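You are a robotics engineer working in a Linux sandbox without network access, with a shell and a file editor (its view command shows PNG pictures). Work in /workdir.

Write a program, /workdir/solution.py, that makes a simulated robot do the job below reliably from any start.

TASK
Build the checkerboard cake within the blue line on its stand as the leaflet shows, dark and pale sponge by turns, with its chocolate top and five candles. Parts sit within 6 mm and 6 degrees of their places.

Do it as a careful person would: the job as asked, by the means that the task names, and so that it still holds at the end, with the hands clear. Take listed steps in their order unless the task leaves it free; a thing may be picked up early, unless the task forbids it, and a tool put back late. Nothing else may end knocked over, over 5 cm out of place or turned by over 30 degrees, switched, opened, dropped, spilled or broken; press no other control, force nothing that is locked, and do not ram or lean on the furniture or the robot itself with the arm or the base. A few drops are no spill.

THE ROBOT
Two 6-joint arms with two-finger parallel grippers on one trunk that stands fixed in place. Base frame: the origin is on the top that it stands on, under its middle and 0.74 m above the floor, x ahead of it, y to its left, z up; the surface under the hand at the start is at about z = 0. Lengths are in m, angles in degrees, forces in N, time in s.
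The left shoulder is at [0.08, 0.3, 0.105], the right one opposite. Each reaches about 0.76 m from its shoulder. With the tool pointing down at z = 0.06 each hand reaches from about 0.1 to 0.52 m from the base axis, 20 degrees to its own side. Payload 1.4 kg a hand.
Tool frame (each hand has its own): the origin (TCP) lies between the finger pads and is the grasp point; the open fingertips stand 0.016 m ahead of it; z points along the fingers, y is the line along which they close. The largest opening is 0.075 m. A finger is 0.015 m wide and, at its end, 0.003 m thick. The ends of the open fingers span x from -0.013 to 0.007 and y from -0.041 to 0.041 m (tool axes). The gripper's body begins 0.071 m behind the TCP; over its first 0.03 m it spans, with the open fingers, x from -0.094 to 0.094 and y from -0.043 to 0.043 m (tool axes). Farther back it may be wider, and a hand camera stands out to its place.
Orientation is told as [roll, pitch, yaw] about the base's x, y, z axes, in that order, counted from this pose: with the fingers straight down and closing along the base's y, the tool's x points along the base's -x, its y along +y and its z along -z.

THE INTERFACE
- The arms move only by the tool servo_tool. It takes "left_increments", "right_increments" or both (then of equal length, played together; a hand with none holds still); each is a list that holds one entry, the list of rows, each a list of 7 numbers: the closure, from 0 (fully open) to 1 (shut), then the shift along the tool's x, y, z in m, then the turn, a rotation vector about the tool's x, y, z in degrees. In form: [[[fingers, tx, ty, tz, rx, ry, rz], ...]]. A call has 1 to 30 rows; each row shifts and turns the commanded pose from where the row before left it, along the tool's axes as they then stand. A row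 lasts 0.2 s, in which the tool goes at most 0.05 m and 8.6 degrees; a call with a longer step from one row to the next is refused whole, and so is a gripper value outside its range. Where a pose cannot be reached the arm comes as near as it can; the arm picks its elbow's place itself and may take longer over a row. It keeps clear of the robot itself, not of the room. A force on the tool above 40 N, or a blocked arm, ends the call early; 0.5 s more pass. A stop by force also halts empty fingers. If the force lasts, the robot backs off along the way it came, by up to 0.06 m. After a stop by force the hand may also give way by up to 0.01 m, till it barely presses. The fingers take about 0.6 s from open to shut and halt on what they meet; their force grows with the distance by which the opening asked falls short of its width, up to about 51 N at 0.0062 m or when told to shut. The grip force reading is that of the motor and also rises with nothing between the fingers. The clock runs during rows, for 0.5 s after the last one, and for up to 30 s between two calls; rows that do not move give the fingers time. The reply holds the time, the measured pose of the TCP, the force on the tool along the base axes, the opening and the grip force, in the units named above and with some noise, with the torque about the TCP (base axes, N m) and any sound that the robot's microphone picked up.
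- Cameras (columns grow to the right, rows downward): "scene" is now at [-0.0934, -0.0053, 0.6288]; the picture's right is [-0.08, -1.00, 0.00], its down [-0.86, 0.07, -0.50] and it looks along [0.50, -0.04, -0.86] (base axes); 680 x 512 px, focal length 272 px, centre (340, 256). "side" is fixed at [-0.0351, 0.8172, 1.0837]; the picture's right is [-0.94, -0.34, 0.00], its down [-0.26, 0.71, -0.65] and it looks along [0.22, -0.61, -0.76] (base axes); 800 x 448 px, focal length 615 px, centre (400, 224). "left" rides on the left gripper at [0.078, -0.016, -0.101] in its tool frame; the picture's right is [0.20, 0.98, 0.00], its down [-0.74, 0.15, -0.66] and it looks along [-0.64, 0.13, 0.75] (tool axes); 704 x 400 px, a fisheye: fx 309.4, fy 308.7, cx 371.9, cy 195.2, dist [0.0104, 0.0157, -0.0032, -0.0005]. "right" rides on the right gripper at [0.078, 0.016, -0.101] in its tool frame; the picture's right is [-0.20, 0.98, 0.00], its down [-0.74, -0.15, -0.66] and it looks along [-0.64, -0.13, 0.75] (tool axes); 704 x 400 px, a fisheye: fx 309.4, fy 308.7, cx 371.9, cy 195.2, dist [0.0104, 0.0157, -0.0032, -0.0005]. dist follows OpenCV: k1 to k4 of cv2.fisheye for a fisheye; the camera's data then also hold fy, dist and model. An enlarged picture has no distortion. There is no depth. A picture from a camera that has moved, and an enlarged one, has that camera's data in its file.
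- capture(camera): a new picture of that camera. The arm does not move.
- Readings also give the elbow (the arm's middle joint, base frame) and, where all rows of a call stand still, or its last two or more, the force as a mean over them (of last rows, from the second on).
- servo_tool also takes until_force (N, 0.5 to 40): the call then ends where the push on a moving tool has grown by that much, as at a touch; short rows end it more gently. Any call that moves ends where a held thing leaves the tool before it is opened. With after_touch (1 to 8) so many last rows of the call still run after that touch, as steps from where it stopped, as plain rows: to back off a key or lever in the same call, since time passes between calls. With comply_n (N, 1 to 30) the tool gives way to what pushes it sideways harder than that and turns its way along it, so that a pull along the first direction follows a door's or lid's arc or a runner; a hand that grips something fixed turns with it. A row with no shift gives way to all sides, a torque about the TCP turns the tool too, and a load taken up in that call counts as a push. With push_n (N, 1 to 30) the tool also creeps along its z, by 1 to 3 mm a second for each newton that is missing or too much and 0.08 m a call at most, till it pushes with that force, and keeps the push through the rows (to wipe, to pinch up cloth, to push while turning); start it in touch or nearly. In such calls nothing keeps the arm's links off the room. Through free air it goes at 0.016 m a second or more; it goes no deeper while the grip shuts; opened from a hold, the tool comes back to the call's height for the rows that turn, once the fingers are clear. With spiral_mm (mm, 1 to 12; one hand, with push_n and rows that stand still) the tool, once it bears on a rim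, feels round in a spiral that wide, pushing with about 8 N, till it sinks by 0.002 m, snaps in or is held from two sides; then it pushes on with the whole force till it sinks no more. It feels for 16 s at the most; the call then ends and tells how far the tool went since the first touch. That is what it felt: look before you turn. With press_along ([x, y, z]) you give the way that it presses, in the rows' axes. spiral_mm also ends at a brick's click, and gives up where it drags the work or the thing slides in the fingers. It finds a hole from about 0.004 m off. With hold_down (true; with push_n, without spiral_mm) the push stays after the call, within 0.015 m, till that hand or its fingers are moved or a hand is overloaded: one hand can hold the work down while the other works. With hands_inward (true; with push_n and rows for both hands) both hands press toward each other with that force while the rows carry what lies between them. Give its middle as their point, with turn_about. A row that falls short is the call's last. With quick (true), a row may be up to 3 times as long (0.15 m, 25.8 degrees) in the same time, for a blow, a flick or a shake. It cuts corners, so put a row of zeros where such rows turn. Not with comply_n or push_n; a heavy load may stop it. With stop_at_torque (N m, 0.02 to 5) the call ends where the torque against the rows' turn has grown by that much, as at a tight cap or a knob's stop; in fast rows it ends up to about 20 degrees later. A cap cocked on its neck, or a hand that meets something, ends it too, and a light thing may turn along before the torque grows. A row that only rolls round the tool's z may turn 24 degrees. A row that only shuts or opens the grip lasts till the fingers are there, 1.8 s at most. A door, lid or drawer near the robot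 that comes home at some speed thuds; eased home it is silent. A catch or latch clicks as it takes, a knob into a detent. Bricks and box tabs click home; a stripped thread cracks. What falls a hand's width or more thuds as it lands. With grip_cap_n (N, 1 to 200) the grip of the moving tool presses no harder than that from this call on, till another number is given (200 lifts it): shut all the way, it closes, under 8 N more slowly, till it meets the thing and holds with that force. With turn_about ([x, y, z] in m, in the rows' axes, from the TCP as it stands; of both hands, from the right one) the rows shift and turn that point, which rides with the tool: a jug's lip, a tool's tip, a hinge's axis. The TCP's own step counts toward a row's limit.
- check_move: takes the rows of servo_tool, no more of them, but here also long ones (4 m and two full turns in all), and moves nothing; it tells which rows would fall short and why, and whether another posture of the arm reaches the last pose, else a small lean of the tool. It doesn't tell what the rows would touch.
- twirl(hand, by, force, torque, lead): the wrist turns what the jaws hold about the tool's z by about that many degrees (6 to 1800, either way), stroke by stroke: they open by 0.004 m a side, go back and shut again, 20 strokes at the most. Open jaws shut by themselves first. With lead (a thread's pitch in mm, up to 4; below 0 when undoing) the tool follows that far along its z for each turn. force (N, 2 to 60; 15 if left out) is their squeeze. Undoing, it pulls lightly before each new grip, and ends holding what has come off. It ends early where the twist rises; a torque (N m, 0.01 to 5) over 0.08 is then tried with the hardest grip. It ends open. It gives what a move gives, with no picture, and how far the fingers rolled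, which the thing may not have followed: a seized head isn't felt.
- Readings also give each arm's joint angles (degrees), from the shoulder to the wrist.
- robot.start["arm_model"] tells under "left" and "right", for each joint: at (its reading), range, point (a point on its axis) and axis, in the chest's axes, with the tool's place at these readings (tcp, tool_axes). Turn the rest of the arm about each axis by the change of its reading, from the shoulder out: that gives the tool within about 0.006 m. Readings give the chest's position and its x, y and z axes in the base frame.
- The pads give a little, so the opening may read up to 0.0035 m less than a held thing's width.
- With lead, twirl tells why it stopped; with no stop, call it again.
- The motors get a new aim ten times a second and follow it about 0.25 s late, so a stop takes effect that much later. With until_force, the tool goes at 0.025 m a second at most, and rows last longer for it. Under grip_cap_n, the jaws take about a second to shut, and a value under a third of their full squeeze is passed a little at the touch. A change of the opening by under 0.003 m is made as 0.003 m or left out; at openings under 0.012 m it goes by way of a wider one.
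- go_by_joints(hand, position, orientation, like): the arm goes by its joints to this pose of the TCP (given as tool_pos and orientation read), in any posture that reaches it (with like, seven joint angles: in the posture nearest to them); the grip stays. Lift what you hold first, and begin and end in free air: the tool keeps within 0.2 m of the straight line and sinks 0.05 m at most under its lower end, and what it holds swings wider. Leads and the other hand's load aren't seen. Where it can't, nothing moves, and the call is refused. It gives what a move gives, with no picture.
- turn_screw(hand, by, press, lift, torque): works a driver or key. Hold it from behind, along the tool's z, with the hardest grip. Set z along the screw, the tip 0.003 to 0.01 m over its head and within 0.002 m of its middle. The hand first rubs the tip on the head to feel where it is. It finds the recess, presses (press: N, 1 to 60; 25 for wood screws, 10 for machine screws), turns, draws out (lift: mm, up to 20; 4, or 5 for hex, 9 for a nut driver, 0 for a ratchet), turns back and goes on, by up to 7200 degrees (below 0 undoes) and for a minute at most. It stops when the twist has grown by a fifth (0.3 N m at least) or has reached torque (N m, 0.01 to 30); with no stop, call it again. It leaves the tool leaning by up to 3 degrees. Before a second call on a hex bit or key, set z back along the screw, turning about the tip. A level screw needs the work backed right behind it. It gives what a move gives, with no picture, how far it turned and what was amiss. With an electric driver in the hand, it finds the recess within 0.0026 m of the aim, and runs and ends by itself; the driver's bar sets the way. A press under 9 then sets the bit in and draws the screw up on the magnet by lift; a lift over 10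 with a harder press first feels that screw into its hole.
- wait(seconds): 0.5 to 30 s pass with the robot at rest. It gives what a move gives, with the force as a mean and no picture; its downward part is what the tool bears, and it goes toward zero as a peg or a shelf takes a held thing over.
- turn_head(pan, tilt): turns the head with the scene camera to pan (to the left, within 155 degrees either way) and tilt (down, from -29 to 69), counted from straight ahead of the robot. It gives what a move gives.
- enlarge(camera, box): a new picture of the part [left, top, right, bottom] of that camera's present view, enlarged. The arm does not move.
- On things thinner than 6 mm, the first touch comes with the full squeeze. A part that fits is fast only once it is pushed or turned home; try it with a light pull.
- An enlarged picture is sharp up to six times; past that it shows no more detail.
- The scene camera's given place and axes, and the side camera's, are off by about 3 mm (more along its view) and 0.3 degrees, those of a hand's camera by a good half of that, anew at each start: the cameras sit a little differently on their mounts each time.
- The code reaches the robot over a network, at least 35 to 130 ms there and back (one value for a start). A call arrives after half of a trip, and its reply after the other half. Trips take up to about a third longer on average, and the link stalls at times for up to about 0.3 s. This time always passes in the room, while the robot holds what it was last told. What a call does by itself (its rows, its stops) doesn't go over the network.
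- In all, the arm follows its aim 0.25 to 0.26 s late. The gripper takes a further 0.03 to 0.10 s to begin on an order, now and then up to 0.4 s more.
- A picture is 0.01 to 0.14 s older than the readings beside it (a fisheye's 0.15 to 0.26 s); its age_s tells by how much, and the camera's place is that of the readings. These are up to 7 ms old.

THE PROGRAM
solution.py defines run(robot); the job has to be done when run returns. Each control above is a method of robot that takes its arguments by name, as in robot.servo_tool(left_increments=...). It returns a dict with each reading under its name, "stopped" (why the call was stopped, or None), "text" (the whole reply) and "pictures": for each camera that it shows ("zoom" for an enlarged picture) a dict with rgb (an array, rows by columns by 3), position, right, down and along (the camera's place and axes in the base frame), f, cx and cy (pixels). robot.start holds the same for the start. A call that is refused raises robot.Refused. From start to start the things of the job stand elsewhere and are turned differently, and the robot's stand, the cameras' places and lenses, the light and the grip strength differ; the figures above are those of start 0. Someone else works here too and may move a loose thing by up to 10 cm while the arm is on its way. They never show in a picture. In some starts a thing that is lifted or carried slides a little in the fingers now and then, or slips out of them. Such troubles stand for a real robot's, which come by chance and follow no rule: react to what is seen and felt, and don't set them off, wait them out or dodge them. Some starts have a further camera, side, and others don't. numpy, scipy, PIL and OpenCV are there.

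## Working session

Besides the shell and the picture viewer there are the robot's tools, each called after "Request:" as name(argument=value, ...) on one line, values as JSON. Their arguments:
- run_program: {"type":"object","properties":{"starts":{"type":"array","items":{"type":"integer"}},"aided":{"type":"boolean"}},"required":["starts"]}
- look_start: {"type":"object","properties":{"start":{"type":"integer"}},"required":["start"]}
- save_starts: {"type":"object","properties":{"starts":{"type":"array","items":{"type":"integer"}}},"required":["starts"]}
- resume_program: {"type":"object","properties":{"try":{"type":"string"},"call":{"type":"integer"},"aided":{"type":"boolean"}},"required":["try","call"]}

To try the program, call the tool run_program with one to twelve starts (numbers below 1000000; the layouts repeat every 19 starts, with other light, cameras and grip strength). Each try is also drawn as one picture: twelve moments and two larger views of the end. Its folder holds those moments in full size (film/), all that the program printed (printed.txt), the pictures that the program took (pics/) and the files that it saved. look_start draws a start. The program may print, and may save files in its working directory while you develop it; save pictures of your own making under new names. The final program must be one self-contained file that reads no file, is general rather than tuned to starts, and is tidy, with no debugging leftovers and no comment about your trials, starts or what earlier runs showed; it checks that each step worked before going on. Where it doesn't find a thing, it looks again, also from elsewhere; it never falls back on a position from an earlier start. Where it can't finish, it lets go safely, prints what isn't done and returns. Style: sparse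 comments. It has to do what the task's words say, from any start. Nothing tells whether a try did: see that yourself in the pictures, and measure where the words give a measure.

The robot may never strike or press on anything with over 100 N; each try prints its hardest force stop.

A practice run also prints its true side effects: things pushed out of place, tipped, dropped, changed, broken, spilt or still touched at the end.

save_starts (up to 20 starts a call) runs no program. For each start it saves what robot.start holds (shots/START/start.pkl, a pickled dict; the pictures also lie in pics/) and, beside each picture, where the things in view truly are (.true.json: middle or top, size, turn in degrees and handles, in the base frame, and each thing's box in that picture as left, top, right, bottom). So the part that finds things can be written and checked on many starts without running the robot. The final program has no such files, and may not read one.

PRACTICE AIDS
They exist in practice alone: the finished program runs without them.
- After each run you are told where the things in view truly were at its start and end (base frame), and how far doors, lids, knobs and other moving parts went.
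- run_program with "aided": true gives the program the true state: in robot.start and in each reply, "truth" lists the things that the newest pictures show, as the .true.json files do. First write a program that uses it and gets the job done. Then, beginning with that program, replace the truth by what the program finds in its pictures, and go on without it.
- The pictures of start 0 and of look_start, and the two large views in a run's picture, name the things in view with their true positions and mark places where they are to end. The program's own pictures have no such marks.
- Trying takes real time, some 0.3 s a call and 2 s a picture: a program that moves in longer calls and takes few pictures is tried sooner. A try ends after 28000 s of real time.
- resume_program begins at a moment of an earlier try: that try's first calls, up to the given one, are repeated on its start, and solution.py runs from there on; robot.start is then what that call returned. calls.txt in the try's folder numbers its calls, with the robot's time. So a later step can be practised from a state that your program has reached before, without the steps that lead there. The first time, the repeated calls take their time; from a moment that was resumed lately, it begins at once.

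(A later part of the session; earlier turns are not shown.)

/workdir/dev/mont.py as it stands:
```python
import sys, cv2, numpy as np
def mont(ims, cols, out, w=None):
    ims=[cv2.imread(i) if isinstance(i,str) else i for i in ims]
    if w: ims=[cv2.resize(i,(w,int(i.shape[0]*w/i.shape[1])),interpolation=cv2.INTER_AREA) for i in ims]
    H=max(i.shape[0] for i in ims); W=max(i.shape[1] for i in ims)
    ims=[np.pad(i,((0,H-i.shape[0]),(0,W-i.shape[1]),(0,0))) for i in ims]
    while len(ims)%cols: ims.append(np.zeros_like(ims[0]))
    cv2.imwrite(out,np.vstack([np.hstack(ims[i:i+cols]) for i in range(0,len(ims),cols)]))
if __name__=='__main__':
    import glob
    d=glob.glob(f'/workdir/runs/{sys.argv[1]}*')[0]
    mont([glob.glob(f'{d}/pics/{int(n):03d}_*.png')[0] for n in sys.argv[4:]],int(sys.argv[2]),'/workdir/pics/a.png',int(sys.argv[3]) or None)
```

```bash
cd /workdir && cat src/b_vision.py
```

```text
# ---------------------------------------------------------------- vision

COARSE = (0.008, 0.005, 0.003, 0.0015, 0.001)
FINE = (0.003, 0.002, 0.001, 0.0007, 0.0005)
LEVEL = np.array([0.002, 0.002, 1e-5])


class View:
    """One picture with its camera's pose and colour cues."""

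    def __init__(self, picture, gain=np.ones(3), pose=None):
        self.rgb, self.gain = np.asarray(picture['rgb']), gain
        self.pose = pose or camera_pose(picture)
        self.eye = self.pose.p
        self.f = np.array([picture['f'], picture.get('fy', picture['f'])])
        self.centre = np.array([picture['cx'], picture['cy']]) - 0.5
        self.dist = picture['dist'] if picture.get('model') == 'fisheye' else None
        self.image = cv2.GaussianBlur(self.rgb.astype(np.float32), (0, 0), 0.7)
        self.free = np.zeros(self.rgb.shape[:2], np.uint8)
        self.free[3:-3, 3:-3] = 1
        if self.dist is not None:
            rows, cols = np.indices(self.free.shape)
            self.free[np.hypot(cols - self.centre[0], rows - self.centre[1]) > 1.11 * self.f[0]] = 0
        self.cues = None
        self.number = Log.me.pic if Log.me else 0  #dev

    def project(self, points):
        q = self.pose.local(points)
        if self.dist is None:
            return q[..., :2] / np.maximum(q[..., 2:], 1e-3) * self.f + self.centre
        r = np.maximum(norm(q[..., :2]), 1e-9)
        a = np.arctan2(r, q[..., 2])
        return q[..., :2] * (a * np.polyval([*self.dist[::-1], 1], a * a) / r)[..., None] * self.f + self.centre

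    def rays(self, uv):
        m = (np.asarray(uv, float) - self.centre) / self.f
        r = np.maximum(norm(m), 1e-9)
        a = np.arctan(r) if self.dist is None else r
        for _ in range(0 if self.dist is None else 8):
            a = r / np.polyval([*self.dist[::-1], 1], a * a)
        return np.concatenate([m * (np.sin(a) / r)[..., None], np.cos(a)[..., None]], -1) @ self.pose.R.T

    def cover(self, blocks, margin=0.002):
        """Marks what lies behind these convex blocks as unseen."""
        for block in blocks:
            if self.pose.local(block)[:, 2].min() > 0.01:
                hull = cv2.convexHull(np.int32(np.clip(self.project(block), -9000, 9000)))
                cv2.fillConvexPoly(self.free, hull, 0)
                width = 2 * margin * self.f[0] / norm(block.mean(0) - self.eye)
                cv2.polylines(self.free, [hull], True, 0, int(np.clip(width, 1, 60)))

    def seen(self, uv):
        return sample(self.free, uv, cv2.INTER_NEAREST) > 0

    def cue(self, name):
        if self.cues is None:
            image = cv2.GaussianBlur(self.image, (0, 0), 0.7) * np.float32(self.gain)
            L, A, B = cv2.split(cv2.cvtColor(np.clip(image / 255, 0, 1), cv2.COLOR_RGB2Lab))
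            r, g, b = cv2.split(np.log(image + 6))
            self.cues = {'dark': ramp(r - g - 0.55 * (g - b), 0.09, 0.18) * ramp(L, 50, 42) * ramp(g - b, -0.02, 0.08),
                         'pale': ramp(2 * g - r - b, 0.18, 0.32) * ramp(L, 6, 16),
                         'pink': ramp(A - 1.2 * B, 6, 12) * ramp(A, 12, 17),
                         'blue': ramp(b - r, -0.05, 0.2),
                         'knob': r + b - 2 * g,
                         'stripe': b - r,
                         'line': np.float32(2.5) * (b - r),
                         'glaze': np.float32(-1.2) * g,
                         'shade': np.float32(-1.6) * g}
        return self.cues[name]


def camera_pose(picture):
    u, _, vt = np.linalg.svd(np.array([picture['right'], picture['down'], picture['along']], float).T)
    return Pose(picture['position'], u @ vt)


def sample(image, uv, how=cv2.INTER_LINEAR):
    flat = np.float32(uv).reshape(-1, 2)
    padded = np.zeros((len(flat) // 512 + 1, 512, 2), np.float32)
    padded.reshape(-1, 2)[:len(flat)] = flat
    values = cv2.remap(image, padded, None, how, borderMode=cv2.BORDER_REPLICATE)
    return values.reshape(-1, *image.shape[2:])[:len(flat)].reshape(np.shape(uv)[:-1] + image.shape[2:])


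def ground_points(x, y, z):
    X, Y = np.meshgrid(x, y, indexing='ij')
    return np.stack([X, Y, np.full(X.shape, z)], -1)


def white_balance(view, y):
    """Gains that bring the wood around this part of the table to a standard colour."""
    uv = view.project(ground_points(np.arange(0.22, 0.52, 0.004), np.arange(y - 0.3, y + 0.3, 0.004), BOARD_Z))
    c = sample(view.image, uv)[view.seen(uv)] + 1
    red, yellow = np.log(c[:, 0] / c[:, 1]), np.log(c[:, 1] / c[:, 2])
    wood = c[(c[:, 1] > 120) & (c[:, 0] < 245) & (yellow > 0.18) & (yellow < 0.47) & (red > 0) & (red < 0.4)]
    if len(wood) < 100:
        return view.gain
    gain = np.array([190, 160, 118]) / np.median(wood, 0)
    return gain / gain[1]


def spokes(count):
    a = np.linspace(0, 2 * np.pi, count, endpoint=False)
    return np.c_[np.cos(a), np.sin(a), 0 * a]


def contour(profile, eye, count):
    """Points, tangents and outward directions where a turned (r, z) profile is seen against what lies behind."""
    u = spokes(count)
    profile = np.array(profile, float)
    faces = unit((np.roll(profile, -1, 0) - profile)[:, ::-1] * [1, -1])
    found = []
    for (r, z), before, after in zip(profile, np.roll(faces, 1, 0), faces):
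        P = r * u + z * UP
        m, n = before[0] * u + before[1] * UP, after[0] * u + after[1] * UP
        edge = (((eye - P) * m).sum(1) * ((eye - P) * n).sum(1) < 0) & (r > 0)
        found.append(np.stack([P, np.cross(UP, u), m + n], 1)[edge])
    return np.concatenate(found)


def circle(centre, r, count):
    u = spokes(count)
    return np.stack([centre + r * u, np.cross(UP, u), u], 1)


def flanks(r, heights, eye):
    d = max(norm(eye[:2]), 1.01 * r)
    a = np.arctan2(eye[1], eye[0]) + np.array([1, -1]) * np.arccos(r / d)
    return np.array([[r * u + z * UP, UP, u] for u in np.c_[np.cos(a), np.sin(a), [0, 0]] for z in heights])


def winding(points):
    """Where points on a candle lie in the period of its two spiral stripes, which begins with the blue."""
    return (points[..., 2] / STRIPE - np.arctan2(points[..., 1], points[..., 0]) / np.pi) % 1


def candle_edges(eye, low):
    """The borders of the blue on a candle, from this height on."""
    a = np.arctan2(eye[1], eye[0]) + np.radians(np.arange(-56, 57, 14))
    u = np.c_[np.cos(a), np.sin(a), 0 * a]
    stripes = np.concatenate([
        np.stack([CANDLE_R * u + np.outer(STRIPE * (k + edge + a / np.pi), UP),
                  CANDLE_R * np.cross(UP, u) + STRIPE / np.pi * UP, side * UP + 0 * u], 1)
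        for k in range(-2, 7) for edge, side in ((0, -1), (BLUE_SHARE, 1))])
    rim = np.concatenate([flanks(CANDLE_R, np.arange(0.001, CANDLE_L - 0.002, 0.001), eye), contour(
        [(0, 0), (CANDLE_R, 0), (CANDLE_R, CANDLE_L - 0.0015), (0.0022, CANDLE_L), (0, CANDLE_L)], eye, 48)])
    stripes = stripes[abs(stripes[:, 0, 2] - CANDLE_L / 2 + 0.001) < CANDLE_L / 2 - 0.002]
    edges = np.concatenate([stripes, rim[abs(winding(rim[:, 0]) - BLUE_SHARE / 2) < BLUE_SHARE / 2 - 0.07]])
    return edges[edges[:, 0, 2] >= low]


def outline(thing, eye, held):
    """The thing's edges in its own axes, as (colour cue, edges). The hand shades the top of a round that it holds."""
    if thing.kind == 'stand':
        return [('line', circle(0 * UP, LINE_R, 150))]
    if thing.kind == 'top':
        knob = contour([(0, DISC_H), (KNOB_R, DISC_H), (KNOB_R, KNOB_H), (0, KNOB_H)], eye, 48)
        disc = contour([(0, 0.0013), (DISC_R, 0.0013), (DISC_R, DISC_H), (0, DISC_H)], eye, 90)
        return [('glaze', disc), ('shade', np.concatenate([circle(h, HOLE_R, 20) for h in HOLES])),
                ('knob', np.concatenate([knob, flanks(KNOB_R, np.linspace(0.008, 0.02, 6), eye)]))]
    if thing.kind == 'hole':
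        return [('shade', circle(HOLE_DEPTH * UP, HOLE_R, 48))]
    if thing.kind == 'candle':
        return [('stripe', candle_edges(eye, 0 if held else SOCKET))]
    r, R = SPONGE[thing.kind]
    b, h = BEVEL, LAYER
    inner = [(r + b, h), (r, h - b), (r, b), (r + b, 0)] if r else [(0, h), (0, 0)]
    edges = contour([(R - b, 0), (R, b), (R, h - b), (R - b, h)] + inner, eye, 96)
    edges = [(thing.tone, np.concatenate([edges, flanks(R, np.linspace(0.005, h - 0.005, 5), eye)]))]
    if held and not r:
        crease = circle(h * UP, R - b, 72)
        edges.append(('shade', crease[crease[:, 2, :2] @ unit(eye[:2]) > 0.55]))
    return edges


def find_edges(view, cue, uv, out, reach, scale):
    """Offset along `out` of the best edge near each point, and how clear it is."""
    width = np.clip(0.0026 * np.median(scale), 2.5, 12) if cue == 'line' else 2.5
    k = int(round(2 * width))
    t = np.arange(-np.ceil(reach.max() + width + 2), np.ceil(reach.max() + width + 2) + 0.1, 0.5)
    path = uv[:, None] + out[:, None] * t[:, None]
    member = gaussian_filter1d(sample(view.cue(cue), path), 1.5, axis=1)
    inside, outside = np.roll(member, k, 1), np.roll(member, -k, 1)
    if cue == 'line':
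        member = gaussian_filter1d(member, 0.3 * k, axis=1)
        clear = np.clip(member - np.maximum(inside, outside), 0, 1)
        peak = member - (inside + outside) / 2
        score = clear
    else:
        clear = np.clip(inside - outside, 0, 1)
        peak = norm(gaussian_filter1d(sample(view.image, path), 1.4, axis=1, order=1))
        score = np.sqrt(peak) * (0.02 + clear)
    score = score * (abs(t) <= reach[:, None]) * np.exp(-0.5 * (t / reach[:, None]) ** 2) * view.seen(path)
    n, i = np.arange(len(uv)), np.clip(score.argmax(1), 1, len(t) - 2)
    for _ in range(3):
        i = np.clip(i + (peak[n, i + 1] > peak[n, i]) * 1 - (peak[n, i - 1] > peak[n, i]), 1, len(t) - 2)
    a, b, c = peak[n, i - 1], peak[n, i], peak[n, i + 1]
    return t[i] + 0.25 * np.clip((a - c) / np.minimum(a - 2 * b + c, -1e-9), -2, 2), ramp(clear[n, i], 0.08, 0.4)


def backed(eye, points, things, tone):
    """Whether the first thing that is seen in the direction of each point has this tone."""
    depths = [np.full(len(points), 1e9)] + [thing.entry(eye, points) for thing in things]
    return np.array([False] + [thing.tone == tone for thing in things])[np.argmin(depths, 0)]


def match(view, things, others, reach, held=False):
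    """Visible edge points of the things, each with the picture's edge that belongs to it."""
    rows, scene = [], [*things, *others]
    for thing in things:
        for cue, edges in outline(thing, thing.pose.local(view.eye), held):
            P, along, away = thing.pose.at(edges[:, 0]), edges[:, 1] @ thing.pose.R.T, edges[:, 2] @ thing.pose.R.T
            uv = view.project(P)
            shown = view.seen(uv) & (view.pose.local(P)[:, 2] > 0.02)
            for other in scene:
                shown &= other.entry(view.eye, P) >= 1
            if cue in ('dark', 'pale', 'glaze'):
                step = unit(np.cross(along, P - view.eye))
                step *= 0.0015 * np.sign((step * away).sum(1, keepdims=True))
                shown &= ~backed(view.eye, P + step, scene, thing.tone)
                shown &= ~backed(view.eye, P - step, [other for other in scene if other is not thing], thing.tone)
            if not shown.any():
                continue
            P, along, away, uv = P[shown], along[shown], away[shown], uv[shown]
            out = unit(view.project(P + 1e-4 * along) - uv)[:, ::-1] * [1, -1]
            out *= np.sign(((view.project(P + 1e-4 * away) - uv) * out).sum(1, keepdims=True))
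            scale = view.f[0] / norm(P - view.eye)
            offset, clear = find_edges(view, cue, uv, out, np.maximum(reach * scale, 1.5), scale)
            rows.append(np.c_[P, uv + out * offset[:, None], out, clear, scale])
    return np.concatenate(rows) if rows else np.zeros((0, 9))


def squashed(jaws, share):
    """The map that shrinks a soft thing to this share of its size along the line on which the jaws close."""
    return jaws * Pose(0 * UP, np.diag([1, share, 1])) * jaws.inverse()


class Fit:
    """Moves things as one body till their edges lie on those of the pictures.

    `shift` (m) and `tilt` (degrees) say how far the first thing may be from where it was thought to be.
    A soft thing that is held in `jaws` looks squashed to about the share `squash`, which is fitted too.
    """

    def __init__(self, views, things, others=(), shift=0.01, tilt=5., reaches=COARSE, jaws=None, squash=None):
        keep_fit(self, views, things, others, shift, tilt, reaches, jaws, squash)  #dev
        start = things[0].pose
        spin = {'top': 10., 'candle': 80 * np.min(shift) / STRIPE}.get(things[0].kind, 0.01)
        sigma = np.r_[shift * np.ones(3), np.radians([tilt, tilt, spin]), 12 * np.max(shift)]
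        x = np.zeros(7)
        self.things, self.squash, self.quality, self.count, self.spread = things, squash, 0., 0, np.ones(7)

        def motion(x, shown=True):
            moved = start * Pose(x[:3], turn(x[3:6])) * start.inverse()
            return squashed(jaws, squash + x[6]) * moved if squash and shown else moved

        def misses(x):
            uv = np.concatenate([view.project(motion(x).at(P)) for view, P in zip(views, points)])
            return ((uv - data[:, 3:5]) * data[:, 5:7]).sum(1)

        for reach in reaches:
            moved = [thing.put(motion(x) * thing.pose) for thing in things]
            found = [match(view, moved, others, reach, bool(jaws)) for view in views]
            data, points = np.concatenate(found), [motion(x).local(rows[:, :3]) for rows in found]
            if len(data) < 12:
                return
            noise = np.maximum(0.5, 0.25 * reach * data[:, 8])
            for _ in range(5):
                e = misses(x)
                J = np.array([misses(x + 1e-6 * step) - e for step in np.eye(7)]).T / 1e-6
                w = data[:, 7] / (1 + (e / noise) ** 2) / (2 * noise) ** 2
                information = J.T @ (J * w[:, None]) + np.diag(sigma ** -2.)
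                x = x - np.linalg.solve(information, J.T @ (w * e) + x / sigma ** 2)
        self.things, self.squash = [thing.put(motion(x, False) * thing.pose) for thing in things], squash and squash + x[6]
        good = data[:, 7] * (abs(misses(x)) < np.maximum(1., 0.0005 * data[:, 8]))
        self.quality, self.count = good.mean(), good.sum()
        self.spread = np.sqrt(np.diag(np.linalg.inv(information)))

    @property
    def pose(self):
        return self.things[0].pose


def candidates(view, kind, tone, centre, span, foot, most=4):
    """Places on a level where the picture shows something like this thing, the best first."""
    cue, R, low, high = {'stand': ('blue', LINE_R, 0, 0), 'top': ('pink', KNOB_R, DISC_H, KNOB_H)}.get(kind) or (
        tone, SPONGE[kind][1], 0, LAYER)
    z, cell, step, band = foot + (low + high) / 2, 0.0015, 0.003, 0.005
    corner = centre[:2] - span - R - 0.05
    size = 2 * (span + R + 0.05)
    uv = view.project(ground_points(*(c + np.arange(0, size, cell) for c in corner), z))
    seen = np.float32(view.seen(uv))
    member = sample(view.cue(cue), uv) * seen
    C = ground_points(*(c + np.arange(-span, span, step) for c in centre[:2]), z)[..., :2]
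    shear = (C - view.eye[:2]) / max(view.eye[2] - z, 0.02) * (high - low) / 2
    if kind == 'stand':
        member = cv2.GaussianBlur(cv2.dilate(member, np.ones((4, 4))), (0, 0), 1)
    total, shown = 0, 0
    for u in spokes(24)[:, :2]:
        rim = C + R * u + shear * np.sign(shear @ u)[..., None] - corner
        inner, outer = (((rim + k * band * u) / cell)[..., ::-1] for k in ((0, 2.5) if kind == 'stand' else (-1, 1)))
        both = sample(seen, inner) * sample(seen, outer)
        total, shown = total + both * (sample(member, inner) - sample(member, outer)), shown + both
    score = gaussian_filter1d(gaussian_filter1d(total / np.maximum(shown, 12), 1, axis=0), 1, axis=1)
    peaks = np.argwhere((score == maximum_filter(score, 9)) & (score > 0.25))
    return sorted(((score[i, j], np.r_[C[i, j], foot]) for i, j in peaks), key=lambda c: -c[0])[:most]


def top_turn(view, pose):
    """The pose turned so that its rosettes lie on the bright spots."""
    options = [pose * Pose(0 * UP, turn(UP * np.radians(a))) for a in range(-36, 36, 3)]
    dots = np.concatenate([h + 0.008 * spokes(8) - 0.005 * UP for h in HOLES])
    uvs = [view.project(option.at(dots)) for option in options]
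    return options[int(np.argmax([(sample(view.image[..., 1], uv) * view.seen(uv)).sum() for uv in uvs]))]


def detect(view, kind, tone, centre, span, feet, others=(), most=4, tilt=4.):
    """All things of this kind within `span` of `centre` that stand on one of these levels, the clearest first."""
    found = []
    for _, p in sorted((c for z in feet for c in candidates(view, kind, tone, centre, span, z, most)),
                       key=lambda c: -c[0])[:most + len(feet) - 1]:
        pose = top_turn(view, Pose(p)) if kind == 'top' else Pose(p)
        fit = Fit([view], [Thing(kind, tone, pose)], others, 0.015, max(tilt, 10. * (kind == 'small')),
                  (0.012, 0.008, 0.005, 0.003, 0.002, 0.0015, 0.001))
        if fit.quality > 0.5 and fit.count > 30:
            found.append(fit)
    found.sort(key=lambda fit: -fit.quality)
    return [a for i, a in enumerate(found) if all(norm(a.pose.p - b.pose.p) > 0.03 for b in found[:i])]


def wound(view, pose, free):
    """The candle's pose, spun till its stripes lie on those of the picture and, if its foot is free, slid to that."""
    eye = pose.local(view.eye)
    a, z = np.meshgrid(np.arctan2(eye[1], eye[0]) + np.linspace(-0.9, 0.9, 9), np.arange(-0.012, CANDLE_L - 0.003, 0.0003))
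    P = np.stack([CANDLE_R * np.cos(a), CANDLE_R * np.sin(a), z], -1)
    uv = view.project(pose.at(P))
    blue = (sample(view.cue('blue'), uv) - 0.5) * view.seen(uv)
    phase = np.angle((blue * (z > (0.004 if free else SOCKET)) * np.exp(2j * np.pi * winding(P))).sum()) / (2 * np.pi)
    gain = (blue * (abs(wrap(winding(P) - phase, 1)) < BLUE_SHARE / 2 - 0.05) * (z < 0.012)).sum(1)
    foot = z[np.cumsum(gain).argmin(), 0] * free
    return (pose * Pose(foot * UP)).spun(180 * (foot / STRIPE - phase + BLUE_SHARE / 2))


def fit_part(views, thing, others, shift, tilt, jaws=None, squash=None, wind=True):
    if thing.kind != 'candle':
        return Fit(views, [thing], others, shift, tilt, COARSE, jaws, squash)
    pose = wound(views[-1], thing.pose, bool(jaws)) if wind else thing.pose
    return Fit(views, [thing.put(pose)], others, shift, tilt, FINE, jaws)


def upright_candles(view, centre, span, foot):
    """Upright candles whose feet are at this height, as (score, thing), the clearest first."""
    C = ground_points(*(c + np.arange(-span, span, 0.0015) for c in centre[:2]), foot)
    across = unit(np.cross(UP, C - view.eye))
    blue = cv2.GaussianBlur(view.cue('blue'), (0, 0), 1)

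    def mean(heights, offset=0.):
        uv = view.project((C + offset * across)[..., None, :] + np.outer(heights, UP))
        return (sample(blue, uv) * view.seen(uv)).mean(-1)

    body = np.linspace(SOCKET, CANDLE_L, 24)
    beyond = np.r_[np.linspace(-0.006, 0.006, 4), CANDLE_L + np.linspace(0.007, 0.019, 4)]
    score = mean(body, 0.0015) + mean(body, -0.0015) - mean(body, 0.008) - mean(body, -0.008) - mean(beyond)
    score = np.minimum(score, 3 * np.minimum(mean(body[:12]), mean(body[12:])))
    peaks = np.argwhere((score == maximum_filter(score, 25)) & (score > 0.45))
    return sorted(((score[i, j], Thing('candle', None, Pose(C[i, j]))) for i, j in peaks), key=lambda c: -c[0])


def colour_share(view, thing, others):
    """How much of the sponge's upper face has its colour in the picture."""
    r, R = SPONGE[thing.kind]
    P = thing.pose.at(np.concatenate([rho * spokes(40) + LAYER * UP for rho in np.linspace(r + 0.005, R - 0.005, 4)]))
    uv = view.project(P)
    shown = view.seen(uv) & np.all([other.entry(view.eye, P) >= 1 for other in (thing, *others)], 0)
    return 1 - ((sample(view.cue(thing.tone), uv) < 0.3) & shown).sum() / max(shown.sum(), 1)


def blue_share(view, candle):
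    """How much of the candle's middle line is blue in the picture."""
    uv = view.project(candle.pose.at(np.outer(np.linspace(SOCKET, CANDLE_L, 40), UP)))
    return sample(view.cue('blue'), uv).mean()


def levelled(pose, eye, z):
    """The pose made level and slid along the line of sight to this height."""
    ray = pose.p - eye
    return Pose(pose.p + ray * (z - pose.p[2]) / ray[2], align(pose.axis, UP) @ pose.R)
```

```bash
cd /workdir && python3 dev/mont.py 053_start178 3 560 147 152 155 161 166 170 178 180 189; cat src/c_arm.py; cat dev/hooks.py; cat dev/x_full.py
```

```text
# ---------------------------------------------------------------- arms

SHOULDER, LINKS, ELBOW = (0.02, 0.105), np.array([0.264, 0.2523, 0.074]), 13.75
WRIST = np.array([-0.044, 0, -0.1663])
LIMITS = np.array([[-125, -70, 30, -80, -70, -112], [125, 110, 168, 83, 70, 112]])
SHAKE = np.outer([0.4, -0.35, 0.3, -0.25, 0.2, -0.15, 0.1, 0], [1, 1, -1.3, 1.5, 1.5, 1.5])
OPEN = 0.0755
# Cuts through a finger: place along the tool's z, extent along x, thickness.
FINGER = [(0.016, -0.004, 0.007, 0.003), (0., -0.013, 0.007, 0.006), (-0.03, -0.03, 0.004, 0.018),
          (-0.05, -0.055, 0., 0.028), (-0.07, -0.085, -0.002, 0.028)]
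PAD = np.array([0.001, 0, 0.011])
TIP = np.array([0.006, 0.0015, 0.016])
# How far off the readings may be: the joints (degrees) and the arm's foot (m).
DOUBT = np.array([1, 1, 1.5, 3, 3, 3, 0.004, 0.004, 0.004])


def skeleton(q):
    """Shoulder, elbow, forearm's end and wrist, from the arm's foot."""
    slopes = np.radians(np.cumsum(q[1:4]) - [0, ELBOW, 0])
    r = np.cumsum(np.r_[SHOULDER[0], LINKS * np.sin(slopes)])
    z = np.cumsum(np.r_[SHOULDER[1], LINKS * np.cos(slopes)])
    return np.c_[r * np.cos(np.radians(q[0])), r * np.sin(np.radians(q[0])), z]


def forward(q):
    R = turn(UP * np.radians(q[0])) @ Rotation.from_euler('YXZ', [sum(q[1:4]) - 180, *q[4:]], True).as_matrix() @ DOWN
    return Pose(skeleton(q)[-1] - R @ WRIST, R)


def inverse(pose):
    wrist = pose.at(WRIST)
    swing = heading(wrist)
    pitch, yaw, roll = Rotation.from_matrix(turn(-UP * np.radians(swing)) @ pose.R @ DOWN).as_euler('YXZ', True)
    a, b, c = LINKS
    r = norm(wrist[:2]) + c * np.sin(np.radians(pitch)) - SHOULDER[0]
    z = wrist[2] + c * np.cos(np.radians(pitch)) - SHOULDER[1]
    bend = np.arccos(np.clip((r * r + z * z - a * a - b * b) / (2 * a * b), -1, 1))
    shoulder = np.degrees(np.arctan2(r, z) - np.arctan2(b * np.sin(bend), a + b * np.cos(bend)))
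    elbow = np.degrees(bend) + ELBOW
    return np.array([swing, shoulder, elbow, 180 + pitch - shoulder - elbow, yaw, roll])


def box(xs, ys, zs):
    return np.array([[x, y, z] for z in zs for x in xs for y in ys], float)


def hand_blocks(width):
    """Convex blocks that make up the fingers and the gripper's body, in the tool's axes."""
    blocks = []
    for side in (1, -1):
        cuts = [box((x0, x1), side * (width / 2 + np.array([0, t])), [z]) for z, x0, x1, t in FINGER]
        blocks += [np.vstack(pair) for pair in zip(cuts, cuts[1:])]
    half = max(0.045, width / 2 + 0.03)
    return blocks + [box((-0.094, 0.006), (-half, half), (-0.1, -0.066))]


class Arm:
    """One arm, with a model of how its true pose differs from its readings."""

    def __init__(self, robot, side):
        self.robot, self.side = robot, side
        self.foot = np.r_[np.add(robot.start['arm_model'][side]['point'][0], robot.start['chest position'])[:2], 0]
        self.error, self.sightings = np.zeros(len(DOUBT)), []
        self.closure, self.hold, self.held, self.squash, self.bias = 0., None, None, None, np.zeros(3)
        self.read(robot.start)
        self.aim, self.sent, self.slack = self.q, self.q, np.zeros(6)
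        self.read(robot.wait(seconds=1.))
        view = View(robot.capture(camera=side)['pictures'][side])
        self.mount = self.lens = self.pose.inverse() * view.pose
        self.gain = white_balance(view, self.pose.p[1])

    def read(self, reply):
        R = Rotation.from_euler('xyz', reply[f'{self.side}_orientation'], True).as_matrix() @ DOWN
        self.q = inverse(Pose(reply[f'{self.side}_tool_pos'] - self.foot, R))
        self.width = reply[f'{self.side}_width']

    def tool(self, q, error=None):
        error = self.error if error is None else error
        return forward(q + error[:6]).shifted(self.foot + error[6:])

    @property
    def pose(self):
        return self.tool(self.q)

    @property
    def load(self):
        return self.held.put(self.pose * self.held.pose)

    def solve(self, pose, spare=0.):
        """The joint readings that put the tool there, or None."""
        q = inverse(pose.shifted(-self.foot - self.error[6:])) - self.error[:6]
        return q if (q > LIMITS[0] + spare).all() and (q < LIMITS[1] - spare).all() else None

    def reach(self, pose):
        q = self.solve(pose, -2)
        if q is None:
            raise Trouble(f'the {self.side} hand cannot reach its goal')
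        return q

    def stalk(self):
        """Points on the camera and its stalk, in the tool's axes."""
        camera = self.mount.at(box((-0.015, 0.015), (-0.015, 0.015), (-0.028, 0.002)))
        return np.vstack([np.linspace([0, 0, -0.09], self.mount.p, 5), camera])

    def points(self, width):
        """Points on the fingers, the body and the camera, in the tool's axes."""
        *fingers, body = hand_blocks(width)
        body = box(*map(np.linspace, body[0], body[-1], (5, 7, 2)))
        return np.vstack([np.linspace(b[:4], b[4:], 3).reshape(-1, 3) for b in fingers] + [body, self.stalk()])

    def leeway(self, q):
        """How much nearer to its own shoulder and upper arm the robot would let the hand come."""
        hand = np.vstack([box((-0.085, -0.01), (-0.035, 0, 0.035), (-0.05, -0.1, -0.15)), self.mount.at(-0.01 * UP)])
        shoulder, elbow = skeleton(q)[:2]
        arm = np.vstack([np.linspace(0 * UP, shoulder, 10), np.linspace(shoulder, elbow, 20)])
        return norm(forward(q).at(hand)[:, None] - arm).min() - 0.06

    def blocks(self):
        joints = np.vstack([0 * UP, skeleton(self.q + self.error[:6])]) + self.foot
        cube = box(*[(-0.02, 0.02)] * 3)
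        links = [np.vstack([a + cube, b + cube]) for a, b in zip(joints, [*joints[1:], self.pose.at(WRIST * [1, 0, 0.6])])]
        return links + [self.pose.at(b) for b in (*hand_blocks(self.width), self.stalk())]

    def view(self, picture, pose, margin):
        view = View(picture, self.gain, pose)
        view.cover([self.pose.at(block) for block in hand_blocks(self.width)], margin)
        return view

    def look(self, *close):
        """A picture from the hand and, if any things are named, an enlarged one of these."""
        picture = self.robot.capture(camera=self.side)['pictures'][self.side]
        views = [self.view(picture, self.pose * self.lens, 0.002)]
        if close:
            uv = views[0].project(np.vstack([thing.hull() for thing in close]))
            size = np.array(views[0].free.shape[::-1])
            box = [*np.clip(uv.min(0) - 20, 0, size - 60), *np.clip(uv.max(0) + 20, 60, size)]
            zoom = self.robot.enlarge(camera=self.side, box=[int(v) for v in box])['pictures']['zoom']
            views.append(self.view(zoom, views[0].pose * camera_pose(picture).inverse() * camera_pose(zoom), 0.0005))
        return views

    def find_tips(self, views):
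        """Corrects the camera's place on the hand by where the open fingertips stand in these pictures."""
        view, light = views[-1], np.max([view.image[..., 1] for view in views], 0)
        tips = (TIP + [0, self.width / 2, 0]) * [[1, 1, 1], [1, -1, 1]]
        across = []
        for uv in view.project(self.pose.at(tips)):
            window = uv + np.stack(np.meshgrid(*[np.arange(-15, 15, 0.25)] * 2), -1)
            patch = sample(light, window)
            dark = patch ** 2 < np.percentile(patch, 4) * np.percentile(patch[:24], 10)
            row = len(dark) - np.argmin(dark.sum(1)[::-1] >= 12)
            if row == len(dark):
                return
            ray = view.rays(window[row][dark[row]].mean(0)) @ self.pose.R
            across.append(np.eye(3) - np.outer(ray, ray))
        place = np.linalg.solve(sum(across), sum(m @ tip for m, tip in zip(across, tips)))
        note('  tips', (place - self.mount.p) * 1e3, [round(norm(m @ (tip - place)) * 1e3, 2) for m, tip in zip(across, tips)])  #dev
        if norm(place - self.mount.p) < 0.009 and norm(across[0] @ (tips[0] - place)) < 0.0008:
            self.lens = Pose(place, self.mount.R)

    def learn(self):
        """Refines the model with the sightings of level things whose places are known."""

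        def misses(x):
            rows = []
            for q, seen, true, tilt in self.sightings:
                pose = self.tool(q, x * DOUBT) * self.lens * seen
                rows += [(pose.p - true) / [0.002, 0.002, 0.0015], pose.axis[:2] / tilt]
            rows = np.concatenate(rows)
            return np.r_[rows / (1 + rows ** 2 / 9) ** 0.3, x]

        if self.sightings:
            self.error = least_squares(misses, self.error / DOUBT, max_nfev=12).x * DOUBT

    def play(self, path, **options):
        """Runs through these joint angles, one a row, and comes to rest."""
        self.aim = path[-1]
        first, *rest = np.array([*path, self.aim, self.aim]) - self.slack
        path = np.array([*self.steps([first], 0.04, self.sent), *rest])
        for part in np.split(path, range(30, len(path), 30)):
            poses = [forward(q) for q in (self.sent, *part)]
            steps = [a.inverse() * b for a, b in zip(poses, poses[1:])]
            rows = [[self.closure, *s.p.tolist(), *np.degrees(turn_vector(s.R)).tolist()] for s in steps]
            reply = self.robot.servo_tool(**{f'{self.side}_increments': [rows]}, **options)
            self.read(reply)
            self.sent = part[-1]
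            if reply['stopped'] or 'out of reach' in reply['text']:
                self.aim, self.sent, self.slack = self.q, self.q, np.zeros(6)
                raise Trouble(f'the {self.side} arm was stopped: {reply["stopped"] or "out of reach"}')

    def steps(self, goals, pace, start=None):
        """Rows from the present aim through these joint angles, at most `pace` metres each."""
        path = [self.aim if start is None else start]
        for goal in goals:
            poses = [forward(q) for q in np.linspace(path[-1], goal, 7)]
            rate = max(max(norm(b.p - a.p) / pace, norm(turn_vector(a.R.T @ b.R)) / min(4 * pace, 0.13))
                       for a, b in zip(poses, poses[1:]))
            path += list(np.linspace(path[-1], goal, int(6 * rate) + 2)[1:])
        return path[1:]

    def line(self, goal, pace=0.012):
        start = self.tool(self.aim)
        count = int(norm(goal.p - start.p) / 0.02) + 1
        return self.steps([self.reach(start.towards(goal, share)) for share in np.linspace(0, 1, count + 1)[1:]], pace)

    def move(self, goal, pace=0.012):
        self.play(self.line(goal, pace))

    def settle(self, goal, within=0.001):
        """Moves in a line and ends with a fading shake, which frees the joints from their friction."""
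        slack = self.slack
        for attempt in range(4):
            path = self.line(goal)
            self.play([*path, *(path[-1] + SHAKE)])
            if attempt and norm(self.pose.p - goal.p) > 0.015:
                self.slack = slack
                raise Trouble(f'the {self.side} hand is held up')
            miss = norm((self.pose.p - goal.p) * [1, 1, 0.4])
            note('    off', (self.pose.p - goal.p) * 1e3, self.q - self.aim, self.slack)  #dev
            self.slack = np.clip(self.slack + (0.4 if miss < 0.0015 else 0.6) * (self.q - self.aim), -4.5, 4.5)
            if miss < within:
                break

    def ease(self, step, sway=0., pace=0.002, shake=0.5):
        """Shifts the tool slowly, with a tremble against friction and a circling that lets a part find its hole."""
        start, count = self.tool(self.aim), int(norm(step) / pace) + 1
        path = []
        for k in range(1, count + 7):
            size = min(k / 2, 1, (count + 6 - k) / 6)
            shift = min(k / count, 1) * step + size * sway * spokes(5)[k % 5]
            path.append(self.reach(start.shifted(shift)) + size * shake * SHAKE[0] * (-1) ** k)
        self.play(path)
        note('    eased', (self.pose.p - start.p - step) * 1e3, self.q - self.aim)  #dev

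    def raised(self, q, level):
        """The same pose at this height, leaning out as far as the reach demands."""
        pose = self.tool(q)
        out = unit((pose.p - self.foot) * [1, 1, 0])
        for lean in np.radians(np.arange(0, 60, 2.)):
            p = np.r_[pose.p[:2], max(level, pose.p[2])] - 0.1 * lean * out * (norm(pose.p - self.foot) > 0.4)
            lifted = self.solve(Pose(p, turn(lean * np.cross(out, UP)) @ pose.R), -2)
            if lifted is not None:
                return lifted
        return q

    def fingers(self, width, force=None):
        """Opens or shuts the fingers and waits till they stand still."""
        self.closure = float(np.clip(1 - width / OPEN, 0, 1))
        for _ in range(4):
            before = self.width
            rows = {f'{self.side}_increments': [[[self.closure, 0, 0, 0, 0, 0, 0]] * 4]}
            self.read(self.robot.servo_tool(**rows, **({'grip_cap_n': force} if force else {})))
            if min(abs(self.width - before), abs(self.width - width)) < 0.0012:
                break
import pickle, time
np.set_printoptions(precision=1, suppress=True, linewidth=200)
class Log:
    me = None
    def __init__(s, robot):
        s._r = robot; s.Refused = robot.Refused; s.start = robot.start; s.n = 0; s.pic = 0; s.truth = robot.start.get('truth'); Log.me = s
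        s._f = open('log.pkl', 'wb'); s._t = open('notes.txt', 'w'); s._put('start', {}, robot.start); s.t0 = time.time()
    def _put(s, name, kw, r):
        q = {k: v for k, v in r.items() if k not in ('pictures', 'text')}
        q['pictures'] = {c: {k: v for k, v in p.items() if k != 'rgb'} for c, p in r.get('pictures', {}).items()}
        s.pic += len(q['pictures']); s.last = {**getattr(s, '__dict__').get('last', {}), **r}
        if r.get('truth'): s.truth = r['truth']
        still = name == 'servo_tool' and not any(any(row[1:]) for k, v in kw.items() if 'incr' in k for row in v[0])
        if r.get('stopped') and not still or 'sound' in r.get('text', '').lower() or 'hear' in r.get('text', '').lower():
            q['text'] = r.get('text'); note('TEXT', r.get('stopped'), [l for l in r['text'].splitlines() if 'sound' in l.lower() or 'hear' in l.lower()])
        pickle.dump((s.n, name, kw, q), s._f); s._f.flush()
    def __getattr__(s, name):
        def call(**kw):
            s.n += 1
            r = getattr(s._r, name)(**kw)
            s._put(name, kw, r)
            return r
        return call
def note(*a):
    s = Log.me
    if s: print(f'c{s.n} p{s.pic}' + (f' [{time.time() - s.t0:.0f}s cpu {time.process_time():.0f}]' if a[0] in ('PLAN', 'END') else ''), *[round(float(x), 2) if isinstance(x, (float, np.floating)) else x for x in a], file=s._t, flush=True)
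def keep(tag, **kw):
    s = Log.me
    if s: pickle.dump((s.n, 'note:' + tag, dict(kw, pic=s.pic), {}), s._f); s._f.flush()
NAMES={'birthday candle':('candle',None),'cake stand':('stand',None),'chocolate cake top':('top','dark'),'chocolate sponge round':('round','dark'),'vanilla sponge round':('round','pale'),'large chocolate sponge ring':('large','dark'),'large vanilla sponge ring':('large','pale'),'small chocolate sponge ring':('small','dark'),'small vanilla sponge ring':('small','pale')}
def true_of(t):
    s = Log.me
    if not s or not s.truth: return None
    T = s.truth['things'] if isinstance(s.truth, dict) else s.truth
    T = [x for x in T if NAMES.get(x['name']) == (t.kind, t.tone)]
    mid = t.pose.at([0, 0, {'stand': -.02, 'top': .012, 'candle': .035}.get(t.kind, .013)])
    return (min(T, key=lambda x: norm(x['centre'] - mid)), mid) if T else None
def miss(t):
    r = true_of(t)
    return '' if r is None else f"| true {np.array(r[0]['centre']) * 1e3} t{r[0].get('tilt')} miss {(r[1] - r[0]['centre']) * 1e3}"
def true_rel(t, b):
    ref = b.cake[10] if t.kind == 'candle' else b.cake[-1] if t.kind in ('small', 'round') else b.stand
    if not true_of(t) or not true_of(ref): return ''
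    if t.kind != 'candle':
        return f"| true rel {(np.array(true_of(t)[0]['centre']) - true_of(ref)[0]['centre']) * 1e3 - [0, 0, (ref is b.stand) * (33 + 26 * ((len(b.cake) - 1) // 3) - (t.kind == 'top') * 1.5)]} t{true_of(t)[0]['tilt']}"
    top = true_of(b.cake[10])[0]; c = np.array(true_of(t)[0]['centre']) - [0, 0, .035]
    holes = np.array(top['centre']) + (HOLES * [1, 1, 0]) @ turn(UP * np.radians(wrap(top['yaw'] + 90, 72))).T + [0, 0, -.0118 + .005]
    return f'| true rel {(c - holes[norm(c - holes).argmin()]) * 1e3}'
import zlib
def pack(t): return (t.kind, t.tone, t.pose.p, t.pose.R)
def keep_fit(fit, views, things, others, shift, tilt, reaches, jaws, squash):
    if Log.me and len(reaches) < 7:
        keep('fit', views=[(v.number, v.gain, v.pose.p, v.pose.R, zlib.compress(v.free.tobytes(), 1)) for v in views], things=[pack(t) for t in things], others=[pack(t) for t in others], shift=shift, tilt=tilt, reaches=reaches, jaws=jaws and (jaws.p, jaws.R), squash=squash)
def freeze(b):
    def conv(o):
        if isinstance(o, Hold): return None
        if isinstance(o, (Pose, Thing, Arm)): return {'__c': type(o).__name__, **{k: conv(v) for k, v in vars(o).items() if k != 'robot'}}
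        if isinstance(o, (list, tuple)): return type(o)(conv(v) for v in o)
        if isinstance(o, dict): return {k: conv(v) for k, v in o.items() if k != 'rgb'}
        return o
    keep('state', state={k: conv(v) for k, v in vars(b).items() if k != 'robot'})
def thaw(state, robot):
    def conv(o):
        if isinstance(o, dict) and '__c' in o:
            x = object.__new__(globals()[o['__c']]); vars(x).update({k: conv(v) for k, v in o.items() if k != '__c'})
            if o['__c'] == 'Arm': x.robot = robot
            return x
        if isinstance(o, (list, tuple)): return type(o)(conv(v) for v in o)
        if isinstance(o, dict): return {k: conv(v) for k, v in o.items()}
        return o
    b = object.__new__(Baker); vars(b).update(conv(state)); b.robot = robot
    return b
def guarded(f):
    def run(robot):
        import traceback
        try: f(robot)
        except Exception as e:
            note('CRASH', traceback.format_exc()); print('CRASH', repr(e)[:150], traceback.extract_tb(e.__traceback__)[-1].lineno)
    return run
RESUME = None
def begin(robot):
    import base64
    b = thaw(pickle.loads(base64.b64decode(RESUME)), robot) if RESUME else Baker(robot)
    for a in b.arms: vars(a).setdefault('bias', np.zeros(3)); vars(a).setdefault('hold', None)
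    if 'home' not in vars(b): b.home = Pose([b.middle, b.stand.pose.p[1], PLATE_Z])
    vars(b).setdefault('misses', []); vars(b).setdefault('stray', None)
    if b.stray: b.stray = min(b.loose, key=lambda t: norm(t.pose.p - b.stray.pose.p))
    return b
MOST, UNTIL = int('__MOST__'), int('__UNTIL__')
@guarded
def run(robot):
    robot = Log(robot)
    b = begin(robot); last = []
    for k in range(14):
        try:
            if k or not RESUME: b.take_stock()
            if b.done:
                print('finished', [round(float(b.offset(t)) * 1e3, 1) for t in b.cake[1:11]]); note('END'); return
            while not b.done:
                if len(b.cake) > UNTIL: print('until'); return
                freeze(b); b.add()
        except (Trouble, robot.Refused) as e:
            note('TROUBLE', e); print(len(b.cake) - 1, str(e)[:100])
            last.append((len(b.cake), str(e)))
            if last[-5:] == [last[-1]] * 5 or len(last) >= MOST: break
    print('gave up')
```

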